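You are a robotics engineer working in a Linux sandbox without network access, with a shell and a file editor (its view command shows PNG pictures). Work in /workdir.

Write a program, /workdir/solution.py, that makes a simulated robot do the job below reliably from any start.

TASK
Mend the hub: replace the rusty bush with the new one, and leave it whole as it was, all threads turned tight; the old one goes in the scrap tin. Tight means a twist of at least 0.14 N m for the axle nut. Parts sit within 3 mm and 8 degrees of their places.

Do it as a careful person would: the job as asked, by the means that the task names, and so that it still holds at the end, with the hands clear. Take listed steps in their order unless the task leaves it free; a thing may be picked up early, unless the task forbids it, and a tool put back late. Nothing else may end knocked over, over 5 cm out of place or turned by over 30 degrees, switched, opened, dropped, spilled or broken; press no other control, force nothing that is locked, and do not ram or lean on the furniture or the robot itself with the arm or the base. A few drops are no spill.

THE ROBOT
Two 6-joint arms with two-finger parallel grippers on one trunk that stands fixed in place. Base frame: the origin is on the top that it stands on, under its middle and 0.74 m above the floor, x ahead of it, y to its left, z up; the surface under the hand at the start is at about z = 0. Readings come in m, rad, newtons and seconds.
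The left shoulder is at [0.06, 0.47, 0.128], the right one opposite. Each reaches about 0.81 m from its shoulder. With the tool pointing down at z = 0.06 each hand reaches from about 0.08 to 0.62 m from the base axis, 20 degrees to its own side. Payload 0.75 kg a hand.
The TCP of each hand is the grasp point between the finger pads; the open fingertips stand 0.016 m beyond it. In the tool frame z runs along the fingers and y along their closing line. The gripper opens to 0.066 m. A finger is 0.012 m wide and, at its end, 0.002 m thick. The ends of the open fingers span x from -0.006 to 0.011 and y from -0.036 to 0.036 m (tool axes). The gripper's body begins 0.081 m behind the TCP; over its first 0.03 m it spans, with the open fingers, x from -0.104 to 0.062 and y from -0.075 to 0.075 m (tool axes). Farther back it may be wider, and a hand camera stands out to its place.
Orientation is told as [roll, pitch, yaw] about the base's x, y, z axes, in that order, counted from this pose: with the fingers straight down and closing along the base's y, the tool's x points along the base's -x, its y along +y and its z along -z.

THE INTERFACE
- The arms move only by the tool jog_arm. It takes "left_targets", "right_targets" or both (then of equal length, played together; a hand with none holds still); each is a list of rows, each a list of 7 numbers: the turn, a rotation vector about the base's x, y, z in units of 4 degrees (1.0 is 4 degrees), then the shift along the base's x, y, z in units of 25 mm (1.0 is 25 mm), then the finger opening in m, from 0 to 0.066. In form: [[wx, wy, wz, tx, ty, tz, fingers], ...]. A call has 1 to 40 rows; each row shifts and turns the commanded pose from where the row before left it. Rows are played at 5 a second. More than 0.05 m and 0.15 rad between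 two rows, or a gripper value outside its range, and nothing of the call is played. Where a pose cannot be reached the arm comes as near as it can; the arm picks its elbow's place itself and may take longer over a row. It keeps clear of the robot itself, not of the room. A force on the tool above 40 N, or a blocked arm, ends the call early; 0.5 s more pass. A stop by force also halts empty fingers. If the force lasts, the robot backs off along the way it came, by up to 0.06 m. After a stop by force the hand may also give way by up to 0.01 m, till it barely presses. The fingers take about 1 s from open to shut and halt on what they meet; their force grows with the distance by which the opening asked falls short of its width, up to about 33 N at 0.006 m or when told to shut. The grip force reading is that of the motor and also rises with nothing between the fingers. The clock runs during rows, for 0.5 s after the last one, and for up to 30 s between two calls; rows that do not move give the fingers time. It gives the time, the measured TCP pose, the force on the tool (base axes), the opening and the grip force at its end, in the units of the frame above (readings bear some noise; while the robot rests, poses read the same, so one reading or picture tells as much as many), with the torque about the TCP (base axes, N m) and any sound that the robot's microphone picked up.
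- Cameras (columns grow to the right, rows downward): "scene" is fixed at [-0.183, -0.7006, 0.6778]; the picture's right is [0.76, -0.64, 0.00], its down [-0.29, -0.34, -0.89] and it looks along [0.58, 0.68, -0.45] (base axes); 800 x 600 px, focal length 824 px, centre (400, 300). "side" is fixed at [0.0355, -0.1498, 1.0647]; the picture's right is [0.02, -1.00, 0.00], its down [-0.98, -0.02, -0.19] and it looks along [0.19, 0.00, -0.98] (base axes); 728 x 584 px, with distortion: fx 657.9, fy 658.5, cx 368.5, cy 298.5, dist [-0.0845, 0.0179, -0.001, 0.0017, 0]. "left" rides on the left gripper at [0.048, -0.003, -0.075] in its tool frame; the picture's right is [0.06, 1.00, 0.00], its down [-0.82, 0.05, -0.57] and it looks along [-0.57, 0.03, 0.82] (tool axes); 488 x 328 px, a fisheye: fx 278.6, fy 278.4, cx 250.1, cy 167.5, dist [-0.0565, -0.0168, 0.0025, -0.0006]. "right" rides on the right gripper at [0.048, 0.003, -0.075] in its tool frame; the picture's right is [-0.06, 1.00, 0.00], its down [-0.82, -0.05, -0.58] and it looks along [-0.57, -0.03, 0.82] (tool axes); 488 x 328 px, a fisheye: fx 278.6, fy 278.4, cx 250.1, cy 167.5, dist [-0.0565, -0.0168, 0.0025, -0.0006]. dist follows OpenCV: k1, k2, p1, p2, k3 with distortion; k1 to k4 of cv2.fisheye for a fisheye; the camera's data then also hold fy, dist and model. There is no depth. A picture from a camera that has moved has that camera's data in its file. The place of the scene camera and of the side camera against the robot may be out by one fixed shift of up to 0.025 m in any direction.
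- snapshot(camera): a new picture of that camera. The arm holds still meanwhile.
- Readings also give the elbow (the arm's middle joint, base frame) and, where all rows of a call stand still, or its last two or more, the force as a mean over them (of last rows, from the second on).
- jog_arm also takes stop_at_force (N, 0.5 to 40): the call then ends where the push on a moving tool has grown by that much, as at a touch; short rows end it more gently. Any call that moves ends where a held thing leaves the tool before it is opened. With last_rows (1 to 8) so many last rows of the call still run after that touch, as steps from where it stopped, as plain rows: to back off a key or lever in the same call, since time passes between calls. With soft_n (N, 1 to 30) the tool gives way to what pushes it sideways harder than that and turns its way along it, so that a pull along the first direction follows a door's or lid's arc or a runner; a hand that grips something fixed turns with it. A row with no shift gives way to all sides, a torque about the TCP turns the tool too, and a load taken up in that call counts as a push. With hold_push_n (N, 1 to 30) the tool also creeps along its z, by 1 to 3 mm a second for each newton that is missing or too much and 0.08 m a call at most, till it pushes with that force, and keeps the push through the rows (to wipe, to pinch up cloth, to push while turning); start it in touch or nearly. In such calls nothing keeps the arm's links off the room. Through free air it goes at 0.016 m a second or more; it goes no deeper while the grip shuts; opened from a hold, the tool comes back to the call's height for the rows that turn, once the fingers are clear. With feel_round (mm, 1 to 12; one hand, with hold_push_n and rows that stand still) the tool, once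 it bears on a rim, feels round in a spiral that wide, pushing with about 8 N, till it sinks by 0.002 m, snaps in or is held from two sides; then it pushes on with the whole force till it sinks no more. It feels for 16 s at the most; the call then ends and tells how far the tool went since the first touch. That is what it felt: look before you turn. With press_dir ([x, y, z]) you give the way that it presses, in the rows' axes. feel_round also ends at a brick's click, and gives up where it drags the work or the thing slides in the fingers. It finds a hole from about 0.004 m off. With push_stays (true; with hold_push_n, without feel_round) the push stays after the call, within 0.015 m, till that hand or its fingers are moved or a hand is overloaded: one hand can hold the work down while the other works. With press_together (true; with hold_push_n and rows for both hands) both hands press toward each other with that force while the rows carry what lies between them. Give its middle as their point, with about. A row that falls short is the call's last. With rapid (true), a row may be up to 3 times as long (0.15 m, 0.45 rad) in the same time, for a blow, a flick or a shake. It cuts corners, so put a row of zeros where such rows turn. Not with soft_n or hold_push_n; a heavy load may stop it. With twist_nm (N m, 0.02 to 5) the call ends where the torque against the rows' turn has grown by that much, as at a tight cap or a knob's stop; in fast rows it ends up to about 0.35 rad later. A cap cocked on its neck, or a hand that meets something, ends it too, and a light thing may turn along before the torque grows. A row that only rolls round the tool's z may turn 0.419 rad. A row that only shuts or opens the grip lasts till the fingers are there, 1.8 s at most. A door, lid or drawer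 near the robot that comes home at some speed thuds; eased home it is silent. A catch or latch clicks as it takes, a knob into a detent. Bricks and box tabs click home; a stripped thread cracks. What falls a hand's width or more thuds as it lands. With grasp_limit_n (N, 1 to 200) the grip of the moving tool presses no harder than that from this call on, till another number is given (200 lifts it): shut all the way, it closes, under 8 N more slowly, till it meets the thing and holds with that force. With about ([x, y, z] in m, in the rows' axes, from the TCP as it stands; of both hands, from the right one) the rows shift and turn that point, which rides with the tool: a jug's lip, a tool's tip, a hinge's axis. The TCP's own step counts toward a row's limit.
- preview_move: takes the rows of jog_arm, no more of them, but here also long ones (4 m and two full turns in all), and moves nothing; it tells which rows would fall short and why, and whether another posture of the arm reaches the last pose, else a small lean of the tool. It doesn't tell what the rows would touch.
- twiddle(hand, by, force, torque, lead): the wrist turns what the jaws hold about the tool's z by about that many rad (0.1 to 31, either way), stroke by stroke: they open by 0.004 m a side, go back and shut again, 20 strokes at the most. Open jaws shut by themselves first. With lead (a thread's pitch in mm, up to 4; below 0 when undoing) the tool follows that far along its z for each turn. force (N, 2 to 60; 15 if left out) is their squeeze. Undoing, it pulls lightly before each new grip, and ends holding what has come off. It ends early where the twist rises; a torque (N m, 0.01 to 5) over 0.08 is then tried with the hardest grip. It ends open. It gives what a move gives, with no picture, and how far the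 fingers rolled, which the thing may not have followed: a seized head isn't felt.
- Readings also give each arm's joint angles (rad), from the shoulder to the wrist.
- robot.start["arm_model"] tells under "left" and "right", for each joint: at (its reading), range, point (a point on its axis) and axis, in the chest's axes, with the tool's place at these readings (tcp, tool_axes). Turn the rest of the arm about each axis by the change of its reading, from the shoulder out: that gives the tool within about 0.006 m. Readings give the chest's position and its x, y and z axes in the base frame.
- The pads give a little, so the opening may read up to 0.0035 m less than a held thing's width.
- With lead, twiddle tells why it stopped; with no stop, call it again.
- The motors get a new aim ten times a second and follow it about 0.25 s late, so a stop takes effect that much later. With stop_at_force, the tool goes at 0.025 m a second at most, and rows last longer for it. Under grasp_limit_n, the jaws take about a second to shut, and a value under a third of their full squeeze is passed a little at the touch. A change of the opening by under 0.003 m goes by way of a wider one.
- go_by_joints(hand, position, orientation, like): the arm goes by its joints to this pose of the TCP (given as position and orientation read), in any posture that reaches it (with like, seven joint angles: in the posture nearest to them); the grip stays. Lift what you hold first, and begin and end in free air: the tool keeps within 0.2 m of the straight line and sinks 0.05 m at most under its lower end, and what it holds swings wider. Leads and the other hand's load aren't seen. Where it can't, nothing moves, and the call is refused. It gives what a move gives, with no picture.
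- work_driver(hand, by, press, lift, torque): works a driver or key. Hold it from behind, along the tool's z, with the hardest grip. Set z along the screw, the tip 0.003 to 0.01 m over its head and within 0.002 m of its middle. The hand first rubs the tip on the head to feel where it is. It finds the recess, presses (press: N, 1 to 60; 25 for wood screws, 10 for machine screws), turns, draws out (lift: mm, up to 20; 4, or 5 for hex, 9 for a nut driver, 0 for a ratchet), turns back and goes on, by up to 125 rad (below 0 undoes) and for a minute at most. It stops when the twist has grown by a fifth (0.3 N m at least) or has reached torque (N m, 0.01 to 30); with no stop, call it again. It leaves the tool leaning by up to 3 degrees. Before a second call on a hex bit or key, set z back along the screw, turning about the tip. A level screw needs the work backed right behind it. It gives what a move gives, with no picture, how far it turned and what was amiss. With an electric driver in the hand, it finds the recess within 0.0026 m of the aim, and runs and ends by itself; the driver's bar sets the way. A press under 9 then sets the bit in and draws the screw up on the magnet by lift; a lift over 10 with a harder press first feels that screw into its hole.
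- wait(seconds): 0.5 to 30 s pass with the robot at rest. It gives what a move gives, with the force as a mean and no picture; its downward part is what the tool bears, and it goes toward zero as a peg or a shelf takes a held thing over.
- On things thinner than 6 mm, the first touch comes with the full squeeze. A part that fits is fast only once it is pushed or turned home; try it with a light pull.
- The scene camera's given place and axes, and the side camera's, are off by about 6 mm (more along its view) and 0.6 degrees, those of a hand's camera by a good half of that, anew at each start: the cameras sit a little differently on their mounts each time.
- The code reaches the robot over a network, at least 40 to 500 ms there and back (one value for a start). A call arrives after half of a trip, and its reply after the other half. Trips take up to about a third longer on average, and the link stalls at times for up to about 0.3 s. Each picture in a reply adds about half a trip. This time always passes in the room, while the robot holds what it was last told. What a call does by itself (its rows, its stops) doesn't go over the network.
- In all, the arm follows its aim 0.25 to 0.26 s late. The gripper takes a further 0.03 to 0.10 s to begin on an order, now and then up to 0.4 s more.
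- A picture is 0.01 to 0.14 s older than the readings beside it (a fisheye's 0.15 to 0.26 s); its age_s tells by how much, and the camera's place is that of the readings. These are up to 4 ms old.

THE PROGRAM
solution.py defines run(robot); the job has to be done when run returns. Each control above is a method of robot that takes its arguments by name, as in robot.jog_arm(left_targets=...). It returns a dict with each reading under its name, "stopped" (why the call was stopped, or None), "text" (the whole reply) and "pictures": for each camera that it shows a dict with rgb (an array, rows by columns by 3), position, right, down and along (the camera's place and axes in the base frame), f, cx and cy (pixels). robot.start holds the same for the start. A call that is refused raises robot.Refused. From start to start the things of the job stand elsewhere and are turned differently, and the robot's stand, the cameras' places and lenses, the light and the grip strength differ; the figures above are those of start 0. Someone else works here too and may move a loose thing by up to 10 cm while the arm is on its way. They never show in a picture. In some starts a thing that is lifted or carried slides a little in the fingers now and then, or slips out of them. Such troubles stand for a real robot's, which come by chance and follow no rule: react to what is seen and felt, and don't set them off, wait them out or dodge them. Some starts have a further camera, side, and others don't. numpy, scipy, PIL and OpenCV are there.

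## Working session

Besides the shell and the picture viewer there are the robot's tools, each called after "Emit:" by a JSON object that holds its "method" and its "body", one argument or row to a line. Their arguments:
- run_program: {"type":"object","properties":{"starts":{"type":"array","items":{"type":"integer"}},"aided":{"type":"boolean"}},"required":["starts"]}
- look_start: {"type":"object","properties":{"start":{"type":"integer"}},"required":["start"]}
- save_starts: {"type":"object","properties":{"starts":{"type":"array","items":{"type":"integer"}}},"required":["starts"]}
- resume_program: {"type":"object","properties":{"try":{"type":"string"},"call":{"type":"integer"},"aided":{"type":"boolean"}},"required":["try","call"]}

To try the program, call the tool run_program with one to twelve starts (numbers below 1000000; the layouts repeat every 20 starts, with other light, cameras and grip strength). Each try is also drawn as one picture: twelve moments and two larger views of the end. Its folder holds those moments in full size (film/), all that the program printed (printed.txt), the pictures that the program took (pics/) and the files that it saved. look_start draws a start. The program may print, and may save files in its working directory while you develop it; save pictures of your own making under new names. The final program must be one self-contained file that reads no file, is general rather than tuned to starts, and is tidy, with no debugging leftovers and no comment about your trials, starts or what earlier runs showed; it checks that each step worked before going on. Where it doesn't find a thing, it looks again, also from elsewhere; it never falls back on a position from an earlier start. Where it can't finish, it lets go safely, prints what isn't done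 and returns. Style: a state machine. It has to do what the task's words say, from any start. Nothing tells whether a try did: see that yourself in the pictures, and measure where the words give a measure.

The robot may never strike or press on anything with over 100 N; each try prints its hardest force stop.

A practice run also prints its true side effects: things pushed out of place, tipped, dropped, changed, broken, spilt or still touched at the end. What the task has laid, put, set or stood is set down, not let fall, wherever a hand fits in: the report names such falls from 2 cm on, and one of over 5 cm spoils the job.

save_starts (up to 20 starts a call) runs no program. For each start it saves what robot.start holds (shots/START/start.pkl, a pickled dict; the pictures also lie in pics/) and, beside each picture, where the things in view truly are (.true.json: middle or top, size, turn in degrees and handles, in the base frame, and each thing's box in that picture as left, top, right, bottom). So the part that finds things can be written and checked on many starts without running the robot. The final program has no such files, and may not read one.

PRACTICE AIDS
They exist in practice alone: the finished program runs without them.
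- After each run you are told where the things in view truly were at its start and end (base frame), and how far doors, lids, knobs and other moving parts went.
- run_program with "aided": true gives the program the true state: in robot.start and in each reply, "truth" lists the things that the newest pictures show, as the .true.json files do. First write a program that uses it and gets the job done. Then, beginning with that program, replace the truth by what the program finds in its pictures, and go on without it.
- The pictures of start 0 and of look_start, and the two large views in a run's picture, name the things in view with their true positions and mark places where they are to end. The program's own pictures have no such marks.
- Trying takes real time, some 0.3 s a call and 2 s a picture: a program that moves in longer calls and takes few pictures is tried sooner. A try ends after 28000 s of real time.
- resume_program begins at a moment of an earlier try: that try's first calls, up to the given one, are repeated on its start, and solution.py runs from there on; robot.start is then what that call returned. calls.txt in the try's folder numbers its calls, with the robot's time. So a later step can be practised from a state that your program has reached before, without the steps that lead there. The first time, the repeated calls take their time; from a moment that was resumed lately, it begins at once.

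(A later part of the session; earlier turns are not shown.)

Emit:
{"method": "run_program", "body": {
  "starts": [4,5,6,9,11,12,15,16,17,18,19,34]
}}

```text
start 4: the program ran to its end; ended at 920 s after 475 calls; force stops 0; side effects: none; picture: runs/035_start4/film.png
truly, at the start (base frame, m): rear wheel hub middle [0.354, 0.014, 0.083], turned -99.0 degrees; bush middle [0.172, 0.112, 0.012], turned -66.0 degrees; gold sprocket middle [0.354, 0.014, 0.105], turned -99.0 degrees; axle spacer middle [0.354, 0.014, 0.132], turned -99.0 degrees; axle nut middle [0.354, 0.014, 0.144], turned -99.0 degrees; tin top [0.32, 0.168, 0.016], turned -7.0 degrees; scrap tin middle [0.32, 0.168, 0.027], turned -7.0 degrees; brake pad carton middle [0.285, -0.48, 0.011], turned -90.0 degrees; fork seal carton middle [0.368, -0.48, 0.01], turned -90.0 degrees; grey job board middle [0.33, 0.045, 0.01], turned -90.0 degrees; spark plug carton middle [0.215, -0.48, 0.012], turned -90.0 degrees; green flat box left back ear middle [0.264, -0.59, 0.002], turned to 0.0 degrees (shut 90.0, open 0.0); green flat box left lid wing middle [0.368, -0.6, 0.002], turned to 0.0 degrees (shut 90.0, open 0.0); green flat box left side middle [0.158, -0.589, 0.002], turned to 0.0 degrees (shut 90.0, open 0.0); green flat box back wall middle [0.264, -0.71, 0.002], turned to -0.0 degrees (shut 90.0, open 0.0); green flat box lid middle [0.365, -0.71, 0.002], turned to 0.0 degrees (shut 90.0, open 0.0)
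truly, at the end (base frame, m): rear wheel hub middle [0.354, 0.014, 0.083], turned -99.0 degrees; bush middle [0.332, 0.043, 0.09], turned -57.0 degrees; gold sprocket middle [0.355, 0.014, 0.105], turned -98.0 degrees; axle spacer middle [0.354, 0.013, 0.132], turned 116.0 degrees; axle nut middle [0.354, 0.014, 0.144], turned 136.0 degrees; rusty bush middle [0.322, 0.169, 0.028], turned -86.0 degrees; tin top [0.32, 0.168, 0.016], turned -7.0 degrees; brake pad carton middle [0.285, -0.48, 0.011], turned -90.0 degrees; spark plug carton middle [0.215, -0.48, 0.012], turned -90.0 degrees; fork seal carton middle [0.368, -0.48, 0.01], turned -90.0 degrees; orange t-shirt middle [0.458, 0.447, 0.044], its own corners (two of the hem, then the upper outer ends) [[0.552, 0.455, 0.003], [0.448, 0.429, 0.002], [0.539, 0.576, 0.012], [0.527, 0.388, 0.001]], the middle of its top edge [0.348, 0.479, 0.005], 12% lying open; green flat box left back ear middle [0.264, -0.59, 0.002], turned to 0.0 degrees (shut 90.0, open 0.0); green flat box left lid wing middle [0.368, -0.6, 0.002], turned to 0.0 degrees (shut 90.0, open 0.0); green flat box left side middle [0.158, -0.589, 0.002], turned to 0.0 degrees (shut 90.0, open 0.0); scrap tin middle [0.32, 0.168, 0.027], turned -7.0 degrees; green flat box left front ear middle [0.051, -0.589, 0.002], turned to -0.0 degrees (shut 90.0, open 0.0)
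truly, parts that move: green flat box left back ear turns from 90 (shut) to 0 (open) degrees: 0 at the start, 0 to 0 on the way, 0 at the end; green flat box left lid wing turns from 90 (shut) to 0 (open) degrees: 0 at the start, 0 to 0 on the way, 0 at the end; green flat box left side turns from 90 (shut) to 0 (open) degrees: 0 at the start, 0 to 0 on the way, 0 at the end; green flat box back wall turns from 90 (shut) to 0 (open) degrees: -0 at the start, -0 to -0 on the way, -0 at the end; green flat box lid turns from 90 (shut) to 0 (open) degrees: 0 at the start, 0 to 0 on the way, 0 at the end; green flat box left front ear turns from 90 (shut) to 0 (open) degrees: -0 at the start, -0 to -0 on the way, -0 at the end
[338] fit_nut: the left arm cannot reach [0.352 0.011 0.179]

start 5: the program ran to its end; ended at 946 s after 477 calls; force stops 0; side effects: none; picture: runs/035_start5/film.png
truly, at the start (base frame, m): rear wheel hub middle [0.341, -0.02, 0.083], turned -75.0 degrees; bush middle [0.211, -0.053, 0.024], turned -110.0 degrees; gold sprocket middle [0.341, -0.02, 0.105], turned -75.0 degrees; axle spacer middle [0.341, -0.02, 0.132], turned -75.0 degrees; axle nut middle [0.341, -0.02, 0.144], turned -75.0 degrees; tin top [0.368, 0.2, 0.016], turned -88.0 degrees; scrap tin middle [0.368, 0.2, 0.027], turned -88.0 degrees; grey job board middle [0.343, 0.014, 0.01], turned -88.0 degrees; rear hub leaflet middle [0.607, 0.046, 0.133], turned -92.0 degrees
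truly, at the end (base frame, m): rear wheel hub middle [0.341, -0.02, 0.083], turned -75.0 degrees; bush middle [0.309, -0.002, 0.09], turned -64.0 degrees; bush middle [0.323, -0.052, 0.09], turned -75.0 degrees; gold sprocket middle [0.342, -0.02, 0.105], turned -75.0 degrees; axle spacer middle [0.342, -0.02, 0.132], turned 156.0 degrees; axle nut middle [0.341, -0.02, 0.144], turned 145.0 degrees; rusty bush middle [0.365, 0.198, 0.028], turned -61.0 degrees; tin top [0.368, 0.2, 0.016], turned -88.0 degrees; brake pad carton middle [0.285, -0.48, 0.011], turned -90.0 degrees; spark plug carton middle [0.215, -0.48, 0.012], turned -90.0 degrees; orange t-shirt middle [0.456, 0.45, 0.041], its own corners (two of the hem, then the upper outer ends) [[0.552, 0.455, 0.003], [0.447, 0.429, 0.002], [0.538, 0.577, 0.012], [0.527, 0.388, 0.001]], the middle of its top edge [0.348, 0.48, 0.005], 12% lying open; fork seal carton middle [0.368, -0.48, 0.01], turned -90.0 degrees; green flat box left back ear middle [0.264, -0.59, 0.002], turned to 0.0 degrees (shut 90.0, open 0.0); scrap tin middle [0.368, 0.2, 0.027], turned -88.0 degrees; green flat box left side middle [0.158, -0.589, 0.002], turned to 0.0 degrees (shut 90.0, open 0.0); green flat box left lid wing middle [0.368, -0.6, 0.002], turned to 0.0 degrees (shut 90.0, open 0.0)
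truly, parts that move: green flat box left back ear turns from 90 (shut) to 0 (open) degrees: 0 at the start, 0 to 0 on the way, 0 at the end; green flat box left lid wing turns from 90 (shut) to 0 (open) degrees: 0 at the start, 0 to 0 on the way, 0 at the end; green flat box left side turns from 90 (shut) to 0 (open) degrees: 0 at the start, 0 to 0 on the way, 0 at the end; green flat box back wall turns from 90 (shut) to 0 (open) degrees: -0 at the start, -0 to -0 on the way, -0 at the end; green flat box lid turns from 90 (shut) to 0 (open) degrees: 0 at the start, 0 to 0 on the way, 0 at the end
[20] find_loose_things: the right arm cannot reach [ 0.215 -0.048  0.231]

start 6: the program ran to its end; ended at 772 s after 414 calls; force stops 0; side effects: none; picture: runs/035_start6/film.png
truly, at the start (base frame, m): rear wheel hub middle [0.3, 0.013, 0.083], turned -82.0 degrees; bush middle [0.322, 0.042, 0.09], turned -82.0 degrees; bush middle [0.285, 0.267, 0.024], turned -51.0 degrees; gold sprocket middle [0.3, 0.013, 0.105], turned -82.0 degrees; axle spacer middle [0.3, 0.013, 0.132], turned -82.0 degrees; axle nut middle [0.3, 0.013, 0.144], turned -82.0 degrees; rusty bush middle [0.27, 0.035, 0.09], turned -82.0 degrees; tin top [0.176, 0.196, 0.013], turned -7.0 degrees; scrap tin middle [0.175, 0.196, 0.023], turned -7.0 degrees; grey job board middle [0.338, 0.031, 0.01], turned -89.0 degrees; orange t-shirt middle [0.458, 0.447, 0.044], its own corners (two of the hem, then the upper outer ends) [[0.552, 0.455, 0.003], [0.448, 0.429, 0.002], [0.539, 0.576, 0.012], [0.527, 0.388, 0.001]], the middle of its top edge [0.348, 0.479, 0.005], 12% lying open; rear hub leaflet middle [0.592, 0.03, 0.133], turned -90.0 degrees
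truly, at the end (base frame, m): rear wheel hub middle [0.3, 0.012, 0.083], turned -82.0 degrees; bush middle [0.323, 0.042, 0.09], turned -82.0 degrees; bush middle [0.264, 0.137, 0.024], turned -70.0 degrees; gold sprocket middle [0.301, 0.013, 0.105], turned -83.0 degrees; axle spacer middle [0.3, 0.012, 0.132], turned -87.0 degrees; axle nut middle [0.3, 0.012, 0.144], turned 148.0 degrees; rusty bush middle [0.143, 0.182, 0.022], turned -94.0 degrees; tin top [0.151, 0.183, 0.01], turned 1.0 degrees; brake pad carton middle [0.285, -0.48, 0.011], turned -90.0 degrees; orange t-shirt middle [0.458, 0.447, 0.044], its own corners (two of the hem, then the upper outer ends) [[0.552, 0.455, 0.003], [0.448, 0.429, 0.002], [0.539, 0.576, 0.012], [0.527, 0.388, 0.001]], the middle of its top edge [0.348, 0.479, 0.005], 12% lying open; spark plug carton middle [0.215, -0.48, 0.012], turned -90.0 degrees; fork seal carton middle [0.368, -0.48, 0.01], turned -90.0 degrees; green flat box left back ear middle [0.264, -0.59, 0.002], turned to 0.0 degrees (shut 90.0, open 0.0); green flat box left lid wing middle [0.368, -0.6, 0.002], turned to 0.0 degrees (shut 90.0, open 0.0); green flat box left side middle [0.158, -0.589, 0.002], turned to 0.0 degrees (shut 90.0, open 0.0); scrap tin middle [0.149, 0.183, 0.021], turned 1.0 degrees
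truly, parts that move: green flat box left back ear turns from 90 (shut) to 0 (open) degrees: 0 at the start, 0 to 0 on the way, 0 at the end; green flat box left lid wing turns from 90 (shut) to 0 (open) degrees: 0 at the start, 0 to 0 on the way, 0 at the end; green flat box left side turns from 90 (shut) to 0 (open) degrees: 0 at the start, 0 to 0 on the way, 0 at the end; green flat box left front ear turns from 90 (shut) to 0 (open) degrees: -0 at the start, -0 to -0 on the way, -0 at the end
[208] fit_new_bush: the new bush slipped out

start 9: the program ran to its end; ended at 801 s after 425 calls; force stops 0; side effects: none; picture: runs/035_start9/film.png
truly, at the start (base frame, m): rear wheel hub middle [0.316, -0.028, 0.083], turned -112.0 degrees; bush middle [0.215, 0.121, 0.024], turned -57.0 degrees; gold sprocket middle [0.316, -0.028, 0.105], turned -112.0 degrees; axle spacer middle [0.316, -0.028, 0.132], turned -112.0 degrees; axle nut middle [0.316, -0.028, 0.144], turned -112.0 degrees; tin top [0.372, 0.189, 0.016], turned -93.0 degrees; scrap tin middle [0.372, 0.189, 0.027], turned -93.0 degrees; grey job board middle [0.332, 0.006, 0.01], turned -93.0 degrees; orange t-shirt middle [0.458, 0.448, 0.044], its own corners (two of the hem, then the upper outer ends) [[0.552, 0.456, 0.003], [0.448, 0.429, 0.002], [0.539, 0.576, 0.012], [0.527, 0.388, 0.001]], the middle of its top edge [0.348, 0.479, 0.005], 12% lying open; rear hub leaflet middle [0.611, 0.03, 0.133], turned -89.0 degrees
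truly, at the end (base frame, m): rear wheel hub middle [0.316, -0.027, 0.083], turned -112.0 degrees; bush middle [0.33, -0.061, 0.09], turned -112.0 degrees; bush middle [0.35, -0.013, 0.09], turned -112.0 degrees; bush middle [0.301, 0.006, 0.09], turned -47.0 degrees; bush middle [0.282, -0.042, 0.09], turned -112.0 degrees; gold sprocket middle [0.316, -0.027, 0.105], turned -112.0 degrees; axle spacer middle [0.316, -0.027, 0.132], turned -112.0 degrees; axle nut middle [0.316, -0.027, 0.144], turned 37.0 degrees; rusty bush middle [0.376, 0.186, 0.028], turned -92.0 degrees; tin top [0.373, 0.189, 0.016], turned -93.0 degrees; brake pad carton middle [0.285, -0.48, 0.011], turned -90.0 degrees; spark plug carton middle [0.215, -0.48, 0.012], turned -90.0 degrees; orange t-shirt middle [0.458, 0.448, 0.044], its own corners (two of the hem, then the upper outer ends) [[0.552, 0.456, 0.003], [0.448, 0.429, 0.002], [0.539, 0.576, 0.012], [0.527, 0.388, 0.001]], the middle of its top edge [0.348, 0.479, 0.005], 12% lying open; fork seal carton middle [0.368, -0.48, 0.01], turned -90.0 degrees; green flat box left back ear middle [0.264, -0.589, 0.002], turned to 0.0 degrees (shut 90.0, open 0.0); scrap tin middle [0.373, 0.189, 0.027], turned -93.0 degrees
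truly, parts that move: green flat box left back ear turns from 90 (shut) to 0 (open) degrees: 0 at the start, 0 to 0 on the way, 0 at the end; green flat box left lid wing turns from 90 (shut) to 0 (open) degrees: 0 at the start, 0 to 0 on the way, 0 at the end; green flat box left side turns from 90 (shut) to 0 (open) degrees: 0 at the start, 0 to 0 on the way, 0 at the end; green flat box left front ear turns from 90 (shut) to 0 (open) degrees: -0 at the start, -0 to -0 on the way, -0 at the end; green flat box back wall turns from 90 (shut) to 0 (open) degrees: -0 at the start, -0 to -0 on the way, -0 at the end
[321] fit_nut: no arm can take the axle nut
[324] fit_nut: no arm can take the axle nut

start 11: the program ran to its end; ended at 916 s after 434 calls; force stops 0; side effects: none; picture: runs/035_start11/film.png
truly, at the start (base frame, m): rear wheel hub middle [0.337, 0.005, 0.083], turned -94.0 degrees; bush middle [0.214, 0.14, 0.024], turned -87.0 degrees; gold sprocket middle [0.337, 0.005, 0.105], turned -94.0 degrees; axle spacer middle [0.337, 0.005, 0.132], turned -94.0 degrees; axle nut middle [0.337, 0.005, 0.144], turned -94.0 degrees; tin top [0.287, 0.269, 0.016], turned 1.0 degrees; scrap tin middle [0.287, 0.269, 0.027], turned 1.0 degrees; brake pad carton middle [0.285, -0.48, 0.011], turned -90.0 degrees; fork seal carton middle [0.368, -0.48, 0.01], turned -90.0 degrees; spark plug carton middle [0.215, -0.48, 0.012], turned -90.0 degrees; grey job board middle [0.328, 0.026, 0.01], turned -91.0 degrees; green flat box left back ear middle [0.264, -0.59, 0.002], turned to 0.0 degrees (shut 90.0, open 0.0); green flat box left lid wing middle [0.368, -0.6, 0.002], turned to 0.0 degrees (shut 90.0, open 0.0); green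 flat box left side middle [0.158, -0.589, 0.002], turned to 0.0 degrees (shut 90.0, open 0.0); rear hub leaflet middle [0.6, 0.051, 0.133], turned -92.0 degrees; orange t-shirt middle [0.458, 0.447, 0.044], its own corners (two of the hem, then the upper outer ends) [[0.552, 0.455, 0.003], [0.448, 0.429, 0.002], [0.539, 0.576, 0.012], [0.527, 0.388, 0.001]], the middle of its top edge [0.348, 0.479, 0.005], 12% lying open
truly, at the end (base frame, m): rear wheel hub middle [0.337, 0.005, 0.083], turned -94.0 degrees; bush middle [0.313, 0.033, 0.09], turned -82.0 degrees; gold sprocket middle [0.337, 0.006, 0.105], turned -94.0 degrees; axle spacer middle [0.338, 0.005, 0.132], turned 126.0 degrees; axle nut middle [0.337, 0.005, 0.144], turned -85.0 degrees; rusty bush middle [0.292, 0.266, 0.028], turned -79.0 degrees; tin top [0.287, 0.269, 0.016], turned 1.0 degrees; brake pad carton middle [0.285, -0.48, 0.011], turned -90.0 degrees; spark plug carton middle [0.215, -0.48, 0.012], turned -90.0 degrees; scrap tin middle [0.287, 0.269, 0.027], turned 1.0 degrees; fork seal carton middle [0.368, -0.48, 0.01], turned -90.0 degrees; orange t-shirt middle [0.458, 0.447, 0.044], its own corners (two of the hem, then the upper outer ends) [[0.552, 0.455, 0.003], [0.448, 0.429, 0.002], [0.539, 0.576, 0.012], [0.527, 0.388, 0.001]], the middle of its top edge [0.348, 0.479, 0.005], 12% lying open; green flat box left back ear middle [0.264, -0.59, 0.002], turned to 0.0 degrees (shut 90.0, open 0.0); green flat box left side middle [0.158, -0.589, 0.002], turned to 0.0 degrees (shut 90.0, open 0.0); green flat box left lid wing middle [0.368, -0.6, 0.002], turned to 0.0 degrees (shut 90.0, open 0.0); green flat box left front ear middle [0.051, -0.589, 0.002], turned to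 -0.0 degrees (shut 90.0, open 0.0)
truly, parts that move: green flat box left back ear turns from 90 (shut) to 0 (open) degrees: 0 at the start, 0 to 0 on the way, 0 at the end; green flat box left lid wing turns from 90 (shut) to 0 (open) degrees: 0 at the start, 0 to 0 on the way, 0 at the end; green flat box left side turns from 90 (shut) to 0 (open) degrees: 0 at the start, 0 to 0 on the way, 0 at the end; green flat box back wall turns from 90 (shut) to 0 (open) degrees: -0 at the start, -0 to -0 on the way, -0 at the end; green flat box lid turns from 90 (shut) to 0 (open) degrees: 0 at the start, 0 to 0 on the way, 0 at the end; green flat box left front ear turns from 90 (shut) to 0 (open) degrees: -0 at the start, -0 to -0 on the way, -0 at the end

start 12: the program ran to its end; ended at 1098 s after 485 calls; force stops 0; side effects: none; picture: runs/035_start12/film.png
truly, at the start (base frame, m): rear wheel hub middle [0.36, 0.05, 0.083], turned -96.0 degrees; bush middle [0.243, -0.029, 0.024], turned 34.0 degrees; gold sprocket middle [0.36, 0.05, 0.105], turned -96.0 degrees; axle spacer middle [0.36, 0.05, 0.132], turned -96.0 degrees; axle nut middle [0.36, 0.05, 0.144], turned -96.0 degrees; tin top [0.372, 0.198, 0.016], turned -92.0 degrees; scrap tin middle [0.372, 0.198, 0.027], turned -92.0 degrees; brake pad carton middle [0.285, -0.48, 0.011], turned -90.0 degrees; fork seal carton middle [0.368, -0.48, 0.01], turned -90.0 degrees; spark plug carton middle [0.215, -0.48, 0.012], turned -90.0 degrees; green flat box left back ear middle [0.264, -0.59, 0.002], turned to 0.0 degrees (shut 90.0, open 0.0); grey job board middle [0.334, 0.014, 0.01], turned -92.0 degrees; green flat box left lid wing middle [0.368, -0.6, 0.002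], turned to 0.0 degrees (shut 90.0, open 0.0); green flat box left side middle [0.158, -0.589, 0.002], turned to 0.0 degrees (shut 90.0, open 0.0); orange t-shirt middle [0.458, 0.447, 0.044], its own corners (two of the hem, then the upper outer ends) [[0.552, 0.455, 0.003], [0.448, 0.429, 0.002], [0.539, 0.576, 0.012], [0.527, 0.388, 0.001]], the middle of its top edge [0.348, 0.479, 0.005], 12% lying open; rear hub leaflet middle [0.6, 0.045, 0.133], turned -90.0 degrees
truly, at the end (base frame, m): rear wheel hub middle [0.36, 0.05, 0.083], turned -96.0 degrees; bush middle [0.337, 0.078, 0.09], turned 46.0 degrees; gold sprocket middle [0.361, 0.05, 0.105], turned -96.0 degrees; axle spacer middle [0.36, 0.05, 0.132], turned -95.0 degrees; axle nut middle [0.36, 0.05, 0.144], turned 93.0 degrees; rusty bush middle [0.376, 0.194, 0.028], turned -77.0 degrees; tin top [0.373, 0.197, 0.016], turned -92.0 degrees; brake pad carton middle [0.285, -0.48, 0.011], turned -90.0 degrees; spark plug carton middle [0.215, -0.48, 0.012], turned -90.0 degrees; fork seal carton middle [0.368, -0.48, 0.01], turned -90.0 degrees; orange t-shirt middle [0.472, 0.433, 0.039], its own corners (two of the hem, then the upper outer ends) [[0.554, 0.457, 0.002], [0.45, 0.424, 0.002], [0.534, 0.58, 0.012], [0.528, 0.388, 0.001]], the middle of its top edge [0.348, 0.478, 0.004], 13% lying open; green flat box left back ear middle [0.264, -0.59, 0.002], turned to 0.0 degrees (shut 90.0, open 0.0); scrap tin middle [0.373, 0.197, 0.027], turned -92.0 degrees; green flat box left lid wing middle [0.368, -0.6, 0.002], turned to 0.0 degrees (shut 90.0, open 0.0); green flat box left side middle [0.158, -0.589, 0.002], turned to 0.0 degrees (shut 90.0, open 0.0); green flat box left front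 ear middle [0.051, -0.589, 0.002], turned to -0.0 degrees (shut 90.0, open 0.0)
truly, parts that move: green flat box left back ear turns from 90 (shut) to 0 (open) degrees: 0 at the start, 0 to 0 on the way, 0 at the end; green flat box left lid wing turns from 90 (shut) to 0 (open) degrees: 0 at the start, 0 to 0 on the way, 0 at the end; green flat box left side turns from 90 (shut) to 0 (open) degrees: 0 at the start, 0 to 0 on the way, 0 at the end; green flat box back wall turns from 90 (shut) to 0 (open) degrees: -0 at the start, -0 to -0 on the way, -0 at the end; green flat box lid turns from 90 (shut) to 0 (open) degrees: 0 at the start, 0 to 0 on the way, 0 at the end; green flat box left front ear turns from 90 (shut) to 0 (open) degrees: -0 at the start, -0 to -0 on the way, -0 at the end
[283] fit_sprocket: the sprocket slipped out

start 15: the program ran to its end; ended at 816 s after 431 calls; force stops 0; side effects: none; picture: runs/035_start15/film.png
truly, at the start (base frame, m): rear wheel hub middle [0.336, 0.05, 0.083], turned -112.0 degrees; bush middle [0.23, 0.174, 0.024], turned -9.0 degrees; gold sprocket middle [0.336, 0.05, 0.105], turned -112.0 degrees; axle spacer middle [0.336, 0.05, 0.132], turned -112.0 degrees; axle nut middle [0.336, 0.05, 0.144], turned -112.0 degrees; tin top [0.351, 0.231, 0.016], turned 175.0 degrees; scrap tin middle [0.351, 0.231, 0.027], turned 175.0 degrees; brake pad carton middle [0.285, -0.43, 0.011], turned -90.0 degrees; fork seal carton middle [0.368, -0.43, 0.01], turned -90.0 degrees; spark plug carton middle [0.215, -0.43, 0.012], turned -90.0 degrees; green flat box left back ear middle [0.264, -0.54, 0.002], turned to 0.0 degrees (shut 90.0, open 0.0); green flat box left lid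 wing middle [0.368, -0.55, 0.002], turned to 0.0 degrees (shut 90.0, open 0.0); grey job board middle [0.334, 0.079, 0.01], turned -91.0 degrees; green flat box left side middle [0.158, -0.539, 0.002], turned to 0.0 degrees (shut 90.0, open 0.0); green flat box back wall middle [0.264, -0.66, 0.002], turned to -0.0 degrees (shut 90.0, open 0.0); green flat box lid middle [0.365, -0.66, 0.002], turned to 0.0 degrees (shut 90.0, open 0.0)
truly, at the end (base frame, m): rear wheel hub middle [0.337, 0.05, 0.083], turned -112.0 degrees; bush middle [0.323, 0.084, 0.09], turned -1.0 degrees; gold sprocket middle [0.337, 0.05, 0.105], turned -113.0 degrees; axle spacer middle [0.336, 0.05, 0.132], turned -110.0 degrees; axle nut middle [0.337, 0.05, 0.144], turned 102.0 degrees; rusty bush middle [0.355, 0.229, 0.028], turned -100.0 degrees; tin top [0.352, 0.231, 0.016], turned 175.0 degrees; brake pad carton middle [0.285, -0.43, 0.011], turned -90.0 degrees; spark plug carton middle [0.215, -0.43, 0.012], turned -90.0 degrees; fork seal carton middle [0.368, -0.43, 0.01], turned -90.0 degrees; green flat box left back ear middle [0.264, -0.54, 0.002], turned to 0.0 degrees (shut 90.0, open 0.0); scrap tin middle [0.352, 0.231, 0.027], turned 175.0 degrees; orange t-shirt middle [0.458, 0.497, 0.044], its own corners (two of the hem, then the upper outer ends) [[0.552, 0.505, 0.003], [0.448, 0.479, 0.002], [0.539, 0.626, 0.012], [0.527, 0.438, 0.001]], the middle of its top edge [0.348, 0.529, 0.005], 12% lying open; green flat box left side middle [0.158, -0.539, 0.002], turned to 0.0 degrees (shut 90.0, open 0.0); green flat box left lid wing middle [0.368, -0.55, 0.002], turned to 0.0 degrees (shut 90.0, open 0.0); green flat box back wall middle [0.264, -0.66, 0.002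], turned to -0.0 degrees (shut 90.0, open 0.0)
truly, parts that move: green flat box left back ear turns from 90 (shut) to 0 (open) degrees: 0 at the start, 0 to 0 on the way, 0 at the end; green flat box left lid wing turns from 90 (shut) to 0 (open) degrees: 0 at the start, 0 to 0 on the way, 0 at the end; green flat box left side turns from 90 (shut) to 0 (open) degrees: 0 at the start, 0 to 0 on the way, 0 at the end; green flat box back wall turns from 90 (shut) to 0 (open) degrees: -0 at the start, -0 to -0 on the way, -0 at the end; green flat box lid turns from 90 (shut) to 0 (open) degrees: 0 at the start, 0 to 0 on the way, 0 at the end

start 16: the program ran to its end; ended at 900 s after 465 calls; force stops 0; side effects: none; picture: runs/035_start16/film.png
truly, at the start (base frame, m): rear wheel hub middle [0.356, -0.073, 0.083], turned -69.0 degrees; bush middle [0.163, 0.257, 0.013], turned -80.0 degrees; gold sprocket middle [0.356, -0.073, 0.105], turned -69.0 degrees; axle spacer middle [0.356, -0.073, 0.132], turned -69.0 degrees; axle nut middle [0.356, -0.073, 0.144], turned -69.0 degrees; tin top [0.315, 0.235, 0.016], turned 62.0 degrees; grey job board middle [0.33, 0.045, 0.01], turned -90.0 degrees; scrap tin middle [0.315, 0.235, 0.027], turned 62.0 degrees; rear hub leaflet middle [0.599, 0.037, 0.133], turned -85.0 degrees
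truly, at the end (base frame, m): rear wheel hub middle [0.357, -0.073, 0.083], turned -69.0 degrees; bush middle [0.391, -0.088, 0.09], turned -69.0 degrees; bush middle [0.371, -0.039, 0.09], turned -69.0 degrees; bush middle [0.323, -0.058, 0.09], turned 32.0 degrees; bush middle [0.342, -0.107, 0.09], turned -69.0 degrees; gold sprocket middle [0.357, -0.073, 0.105], turned -69.0 degrees; axle spacer middle [0.357, -0.073, 0.132], turned -67.0 degrees; axle nut middle [0.357, -0.073, 0.144], turned -94.0 degrees; rusty bush middle [0.322, 0.23, 0.028], turned -48.0 degrees; tin top [0.315, 0.235, 0.016], turned 62.0 degrees; brake pad carton middle [0.285, -0.48, 0.011], turned -90.0 degrees; spark plug carton middle [0.215, -0.48, 0.012], turned -90.0 degrees; fork seal carton middle [0.368, -0.48, 0.01], turned -90.0 degrees; orange t-shirt middle [0.458, 0.448, 0.044], its own corners (two of the hem, then the upper outer ends) [[0.552, 0.456, 0.003], [0.448, 0.429, 0.002], [0.539, 0.576, 0.012], [0.527, 0.388, 0.001]], the middle of its top edge [0.348, 0.479, 0.005], 12% lying open; scrap tin middle [0.315, 0.235, 0.027], turned 62.0 degrees; green flat box left back ear middle [0.264, -0.589, 0.002], turned to 0.0 degrees (shut 90.0, open 0.0)
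truly, parts that move: green flat box left back ear turns from 90 (shut) to 0 (open) degrees: 0 at the start, 0 to 0 on the way, 0 at the end; green flat box left lid wing turns from 90 (shut) to 0 (open) degrees: 0 at the start, 0 to 0 on the way, 0 at the end; green flat box left side turns from 90 (shut) to 0 (open) degrees: 0 at the start, 0 to 0 on the way, 0 at the end; green flat box back wall turns from 90 (shut) to 0 (open) degrees: -0 at the start, -0 to -0 on the way, -0 at the end; green flat box lid turns from 90 (shut) to 0 (open) degrees: 0 at the start, 0 to 0 on the way, 0 at the end
[177] take_off_sprocket: the sprocket slipped out

start 17: the program ran to its end; ended at 892 s after 467 calls; force stops 0; side effects: none; picture: runs/035_start17/film.png
truly, at the start (base frame, m): rear wheel hub middle [0.311, -0.017, 0.083], turned -82.0 degrees; bush middle [0.359, 0.249, 0.024], turned -12.0 degrees; gold sprocket middle [0.311, -0.017, 0.105], turned -82.0 degrees; axle spacer middle [0.311, -0.017, 0.132], turned -82.0 degrees; axle nut middle [0.311, -0.017, 0.144], turned -82.0 degrees; tin top [0.166, 0.254, 0.011], turned -99.0 degrees; grey job board middle [0.333, 0.077, 0.01], turned -91.0 degrees; brake pad carton middle [0.285, -0.43, 0.011], turned -90.0 degrees; fork seal carton middle [0.368, -0.43, 0.01], turned -90.0 degrees; spark plug carton middle [0.215, -0.43, 0.012], turned -90.0 degrees; green flat box left back ear middle [0.264, -0.54, 0.002], turned to 0.0 degrees (shut 90.0, open 0.0); scrap tin middle [0.164, 0.254, 0.022], turned -99.0 degrees; green flat box left lid wing middle [0.368, -0.55, 0.002], turned to 0.0 degrees (shut 90.0, open 0.0); green flat box left side middle [0.158, -0.539, 0.002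], turned to 0.0 degrees (shut 90.0, open 0.0); green flat box back wall middle [0.264, -0.66, 0.002], turned to -0.0 degrees (shut 90.0, open 0.0); green flat box lid middle [0.365, -0.66, 0.002], turned to 0.0 degrees (shut 90.0, open 0.0)
truly, at the end (base frame, m): rear wheel hub middle [0.311, -0.017, 0.083], turned -82.0 degrees; bush middle [0.341, -0.039, 0.09], turned -82.0 degrees; bush middle [0.334, 0.012, 0.09], turned -82.0 degrees; bush middle [0.282, 0.005, 0.09], turned -32.0 degrees; bush middle [0.289, -0.047, 0.09], turned -82.0 degrees; gold sprocket middle [0.311, -0.018, 0.105], turned -82.0 degrees; axle spacer middle [0.311, -0.017, 0.132], turned -83.0 degrees; axle nut middle [0.311, -0.017, 0.144], turned 150.0 degrees; rusty bush middle [0.154, 0.256, 0.016], turned -61.0 degrees; tin top [0.154, 0.245, 0.004], turned -91.0 degrees; brake pad carton middle [0.285, -0.43, 0.011], turned -90.0 degrees; spark plug carton middle [0.215, -0.43, 0.012], turned -90.0 degrees; fork seal carton middle [0.368, -0.43, 0.01], turned -90.0 degrees; orange t-shirt middle [0.458, 0.497, 0.044], its own corners (two of the hem, then the upper outer ends) [[0.552, 0.505, 0.003], [0.448, 0.479, 0.002], [0.539, 0.626, 0.012], [0.527, 0.438, 0.001]], the middle of its top edge [0.348, 0.529, 0.005], 12% lying open; green flat box left back ear middle [0.264, -0.54, 0.002], turned to 0.0 degrees (shut 90.0, open 0.0); green flat box left lid wing middle [0.368, -0.55, 0.002], turned to 0.0 degrees (shut 90.0, open 0.0)
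truly, parts that move: green flat box left back ear turns from 90 (shut) to 0 (open) degrees: 0 at the start, 0 to 0 on the way, 0 at the end; green flat box left lid wing turns from 90 (shut) to 0 (open) degrees: 0 at the start, 0 to 0 on the way, 0 at the end; green flat box left side turns from 90 (shut) to 0 (open) degrees: 0 at the start, 0 to 0 on the way, 0 at the end; green flat box back wall turns from 90 (shut) to 0 (open) degrees: -0 at the start, -0 to -0 on the way, -0 at the end; green flat box lid turns from 90 (shut) to 0 (open) degrees: 0 at the start, 0 to 0 on the way, 0 at the end
[224] scrap_rusty_bush: the rusty bush found no footing

start 18: the program ran to its end; ended at 941 s after 327 calls; force stops 0; side effects: none; picture: runs/035_start18/film.png
truly, at the start (base frame, m): rear wheel hub middle [0.322, -0.076, 0.083], turned -116.0 degrees; bush middle [0.209, 0.244, 0.024], turned 88.0 degrees; gold sprocket middle [0.322, -0.076, 0.105], turned -116.0 degrees; axle spacer middle [0.322, -0.076, 0.132], turned -116.0 degrees; axle nut middle [0.322, -0.076, 0.144], turned -116.0 degrees; tin top [0.396, 0.113, 0.016], turned 3.0 degrees; grey job board middle [0.33, 0.045, 0.01], turned -90.0 degrees; scrap tin middle [0.396, 0.113, 0.027], turned 3.0 degrees; rear hub leaflet middle [0.603, 0.072, 0.133], turned -87.0 degrees
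truly, at the end (base frame, m): rear wheel hub middle [0.322, -0.076, 0.083], turned -116.0 degrees; bush middle [0.334, -0.111, 0.09], turned -116.0 degrees; bush middle [0.209, 0.244, 0.024], turned 88.0 degrees; gold sprocket middle [0.322, -0.076, 0.105], turned -116.0 degrees; axle spacer middle [0.322, -0.076, 0.132], turned -116.0 degrees; axle nut middle [0.322, -0.076, 0.144], turned -116.0 degrees; tin top [0.396, 0.113, 0.016], turned 3.0 degrees; brake pad carton middle [0.285, -0.48, 0.011], turned -90.0 degrees; fork seal carton middle [0.368, -0.48, 0.01], turned -90.0 degrees; spark plug carton middle [0.215, -0.48, 0.012], turned -90.0 degrees; orange t-shirt middle [0.458, 0.447, 0.044], its own corners (two of the hem, then the upper outer ends) [[0.552, 0.455, 0.003], [0.448, 0.429, 0.002], [0.539, 0.576, 0.012], [0.527, 0.388, 0.001]], the middle of its top edge [0.348, 0.479, 0.005], 12% lying open; green flat box left back ear middle [0.264, -0.59, 0.002], turned to 0.0 degrees (shut 90.0, open 0.0); green flat box left lid wing middle [0.368, -0.6, 0.002], turned to 0.0 degrees (shut 90.0, open 0.0); green flat box left side middle [0.158, -0.589, 0.002], turned to 0.0 degrees (shut 90.0, open 0.0); green flat box lid middle [0.365, -0.71, 0.002], turned to 0.0 degrees (shut 90.0, open 0.0); green flat box back wall middle [0.264, -0.71, 0.002], turned to -0.0 degrees (shut 90.0, open 0.0)
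truly, parts that move: green flat box left back ear turns from 90 (shut) to 0 (open) degrees: 0 at the start, 0 to 0 on the way, 0 at the end; green flat box left lid wing turns from 90 (shut) to 0 (open) degrees: 0 at the start, 0 to 0 on the way, 0 at the end; green flat box left side turns from 90 (shut) to 0 (open) degrees: 0 at the start, 0 to 0 on the way, 0 at the end; green flat box back wall turns from 90 (shut) to 0 (open) degrees: -0 at the start, -0 to -0 on the way, -0 at the end; green flat box lid turns from 90 (shut) to 0 (open) degrees: 0 at the start, 0 to 0 on the way, 0 at the end
[61] find_loose_things: the new bush is nowhere to be seen
[106] find_loose_things: the new bush is nowhere to be seen
[151] find_loose_things: the new bush is nowhere to be seen
[194] find_loose_things: the new bush is nowhere to be seen
[240] find_loose_things: the new bush is nowhere to be seen
[283] find_loose_things: the new bush is nowhere to be seen
[326] find_loose_things: the new bush is nowhere to be seen
The hub is not mended: the step "find loose things" and those after it are not done.

start 19: the program ran to its end; ended at 1126 s after 474 calls; force stops 0; side effects: none; picture: runs/035_start19/film.png
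truly, at the start (base frame, m): rear wheel hub middle [0.377, 0.004, 0.083], turned -87.0 degrees; bush middle [0.211, 0.062, 0.024], turned 149.0 degrees; gold sprocket middle [0.377, 0.004, 0.105], turned -87.0 degrees; axle spacer middle [0.377, 0.004, 0.132], turned -87.0 degrees; axle nut middle [0.377, 0.004, 0.144], turned -87.0 degrees; tin top [0.362, 0.212, 0.016], turned -169.0 degrees; scrap tin middle [0.362, 0.212, 0.027], turned -169.0 degrees; grey job board middle [0.331, 0.054, 0.01], turned -91.0 degrees; rear hub leaflet middle [0.612, 0.029, 0.133], turned -90.0 degrees
truly, at the end (base frame, m): rear wheel hub middle [0.378, 0.004, 0.083], turned -87.0 degrees; bush middle [0.35, 0.028, 0.09], turned -138.0 degrees; gold sprocket middle [0.378, 0.004, 0.105], turned -87.0 degrees; axle spacer middle [0.378, 0.003, 0.132], turned 65.0 degrees; axle nut middle [0.378, 0.004, 0.144], turned 124.0 degrees; rusty bush middle [0.366, 0.209, 0.028], turned -69.0 degrees; tin top [0.362, 0.212, 0.016], turned -169.0 degrees; brake pad carton middle [0.285, -0.48, 0.011], turned -90.0 degrees; spark plug carton middle [0.215, -0.48, 0.012], turned -90.0 degrees; fork seal carton middle [0.368, -0.48, 0.01], turned -90.0 degrees; orange t-shirt middle [0.455, 0.449, 0.041], its own corners (two of the hem, then the upper outer ends) [[0.552, 0.455, 0.003], [0.447, 0.429, 0.002], [0.538, 0.577, 0.012], [0.527, 0.388, 0.001]], the middle of its top edge [0.347, 0.48, 0.005], 12% lying open; scrap tin middle [0.362, 0.212, 0.027], turned -169.0 degrees; green flat box left back ear middle [0.264, -0.589, 0.002], turned to 0.0 degrees (shut 90.0, open 0.0); green flat box left lid wing middle [0.368, -0.599, 0.002], turned to 0.0 degrees (shut 90.0,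 open 0.0); green flat box left side middle [0.159, -0.589, 0.002], turned to 0.0 degrees (shut 90.0, open 0.0); green flat box left front ear middle [0.051, -0.589, 0.002], turned to -0.0 degrees (shut 90.0, open 0.0)
truly, parts that move: green flat box left back ear turns from 90 (shut) to 0 (open) degrees: 0 at the start, 0 to 0 on the way, 0 at the end; green flat box left lid wing turns from 90 (shut) to 0 (open) degrees: 0 at the start, 0 to 0 on the way, 0 at the end; green flat box left side turns from 90 (shut) to 0 (open) degrees: 0 at the start, 0 to 0 on the way, 0 at the end; green flat box back wall turns from 90 (shut) to 0 (open) degrees: -0 at the start, -0 to -0 on the way, -0 at the end; green flat box lid turns from 90 (shut) to 0 (open) degrees: 0 at the start, 0 to 0 on the way, 0 at the end; green flat box left front ear turns from 90 (shut) to 0 (open) degrees: -0 at the start, -0 to -0 on the way, -0 at the end

start 34: the program ran to its end; ended at 793 s after 425 calls; force stops 0; side effects: none; picture: runs/035_start34/film.png
truly, at the start (base frame, m): rear wheel hub middle [0.316, -0.073, 0.083], turned -99.0 degrees; bush middle [0.254, 0.079, 0.024], turned -39.0 degrees; gold sprocket middle [0.316, -0.073, 0.105], turned -99.0 degrees; axle spacer middle [0.316, -0.073, 0.132], turned -99.0 degrees; axle nut middle [0.316, -0.073, 0.144], turned -99.0 degrees; tin top [0.37, 0.212, 0.016], turned -91.0 degrees; grey job board middle [0.337, 0.028, 0.01], turned -91.0 degrees; scrap tin middle [0.37, 0.212, 0.027], turned -91.0 degrees; rear hub leaflet middle [0.594, 0.014, 0.133], turned -90.0 degrees
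truly, at the end (base frame, m): rear wheel hub middle [0.317, -0.072, 0.083], turned -99.0 degrees; bush middle [0.339, -0.102, 0.09], turned -99.0 degrees; bush middle [0.347, -0.05, 0.09], turned -99.0 degrees; bush middle [0.295, -0.043, 0.09], turned 111.0 degrees; bush middle [0.287, -0.094, 0.09], turned -99.0 degrees; gold sprocket middle [0.317, -0.072, 0.105], turned -98.0 degrees; axle spacer middle [0.317, -0.072, 0.132], turned -96.0 degrees; axle nut middle [0.317, -0.072, 0.144], turned 17.0 degrees; rusty bush middle [0.377, 0.209, 0.028], turned -78.0 degrees; tin top [0.371, 0.212, 0.016], turned -91.0 degrees; brake pad carton middle [0.285, -0.48, 0.011], turned -90.0 degrees; spark plug carton middle [0.215, -0.48, 0.012], turned -90.0 degrees; fork seal carton middle [0.368, -0.48, 0.01], turned -90.0 degrees; orange t-shirt middle [0.458, 0.448, 0.044], its own corners (two of the hem, then the upper outer ends) [[0.552, 0.456, 0.003], [0.448, 0.429, 0.002], [0.539, 0.576, 0.012], [0.527, 0.388, 0.001]], the middle of its top edge [0.348, 0.479, 0.005], 12% lying open; green flat box left back ear middle [0.264, -0.589, 0.002], turned to 0.0 degrees (shut 90.0, open 0.0); scrap tin middle [0.371, 0.212, 0.027], turned -91.0 degrees
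truly, parts that move: green flat box left back ear turns from 90 (shut) to 0 (open) degrees: 0 at the start, 0 to 0 on the way, 0 at the end; green flat box left lid wing turns from 90 (shut) to 0 (open) degrees: 0 at the start, 0 to 0 on the way, 0 at the end; green flat box left side turns from 90 (shut) to 0 (open) degrees: 0 at the start, 0 to 0 on the way, 0 at the end; green flat box back wall turns from 90 (shut) to 0 (open) degrees: -0 at the start, -0 to -0 on the way, -0 at the end; green flat box lid turns from 90 (shut) to 0 (open) degrees: 0 at the start, 0 to 0 on the way, 0 at the end; green flat box lid flap turns from 90 (shut) to 0 (open) degrees: 0 at the start, 0 to 0 on the way, 0 at the end; green flat box left front ear turns from 90 (shut) to 0 (open) degrees: -0 at the start, -0 to -0 on the way, -0 at the end
```

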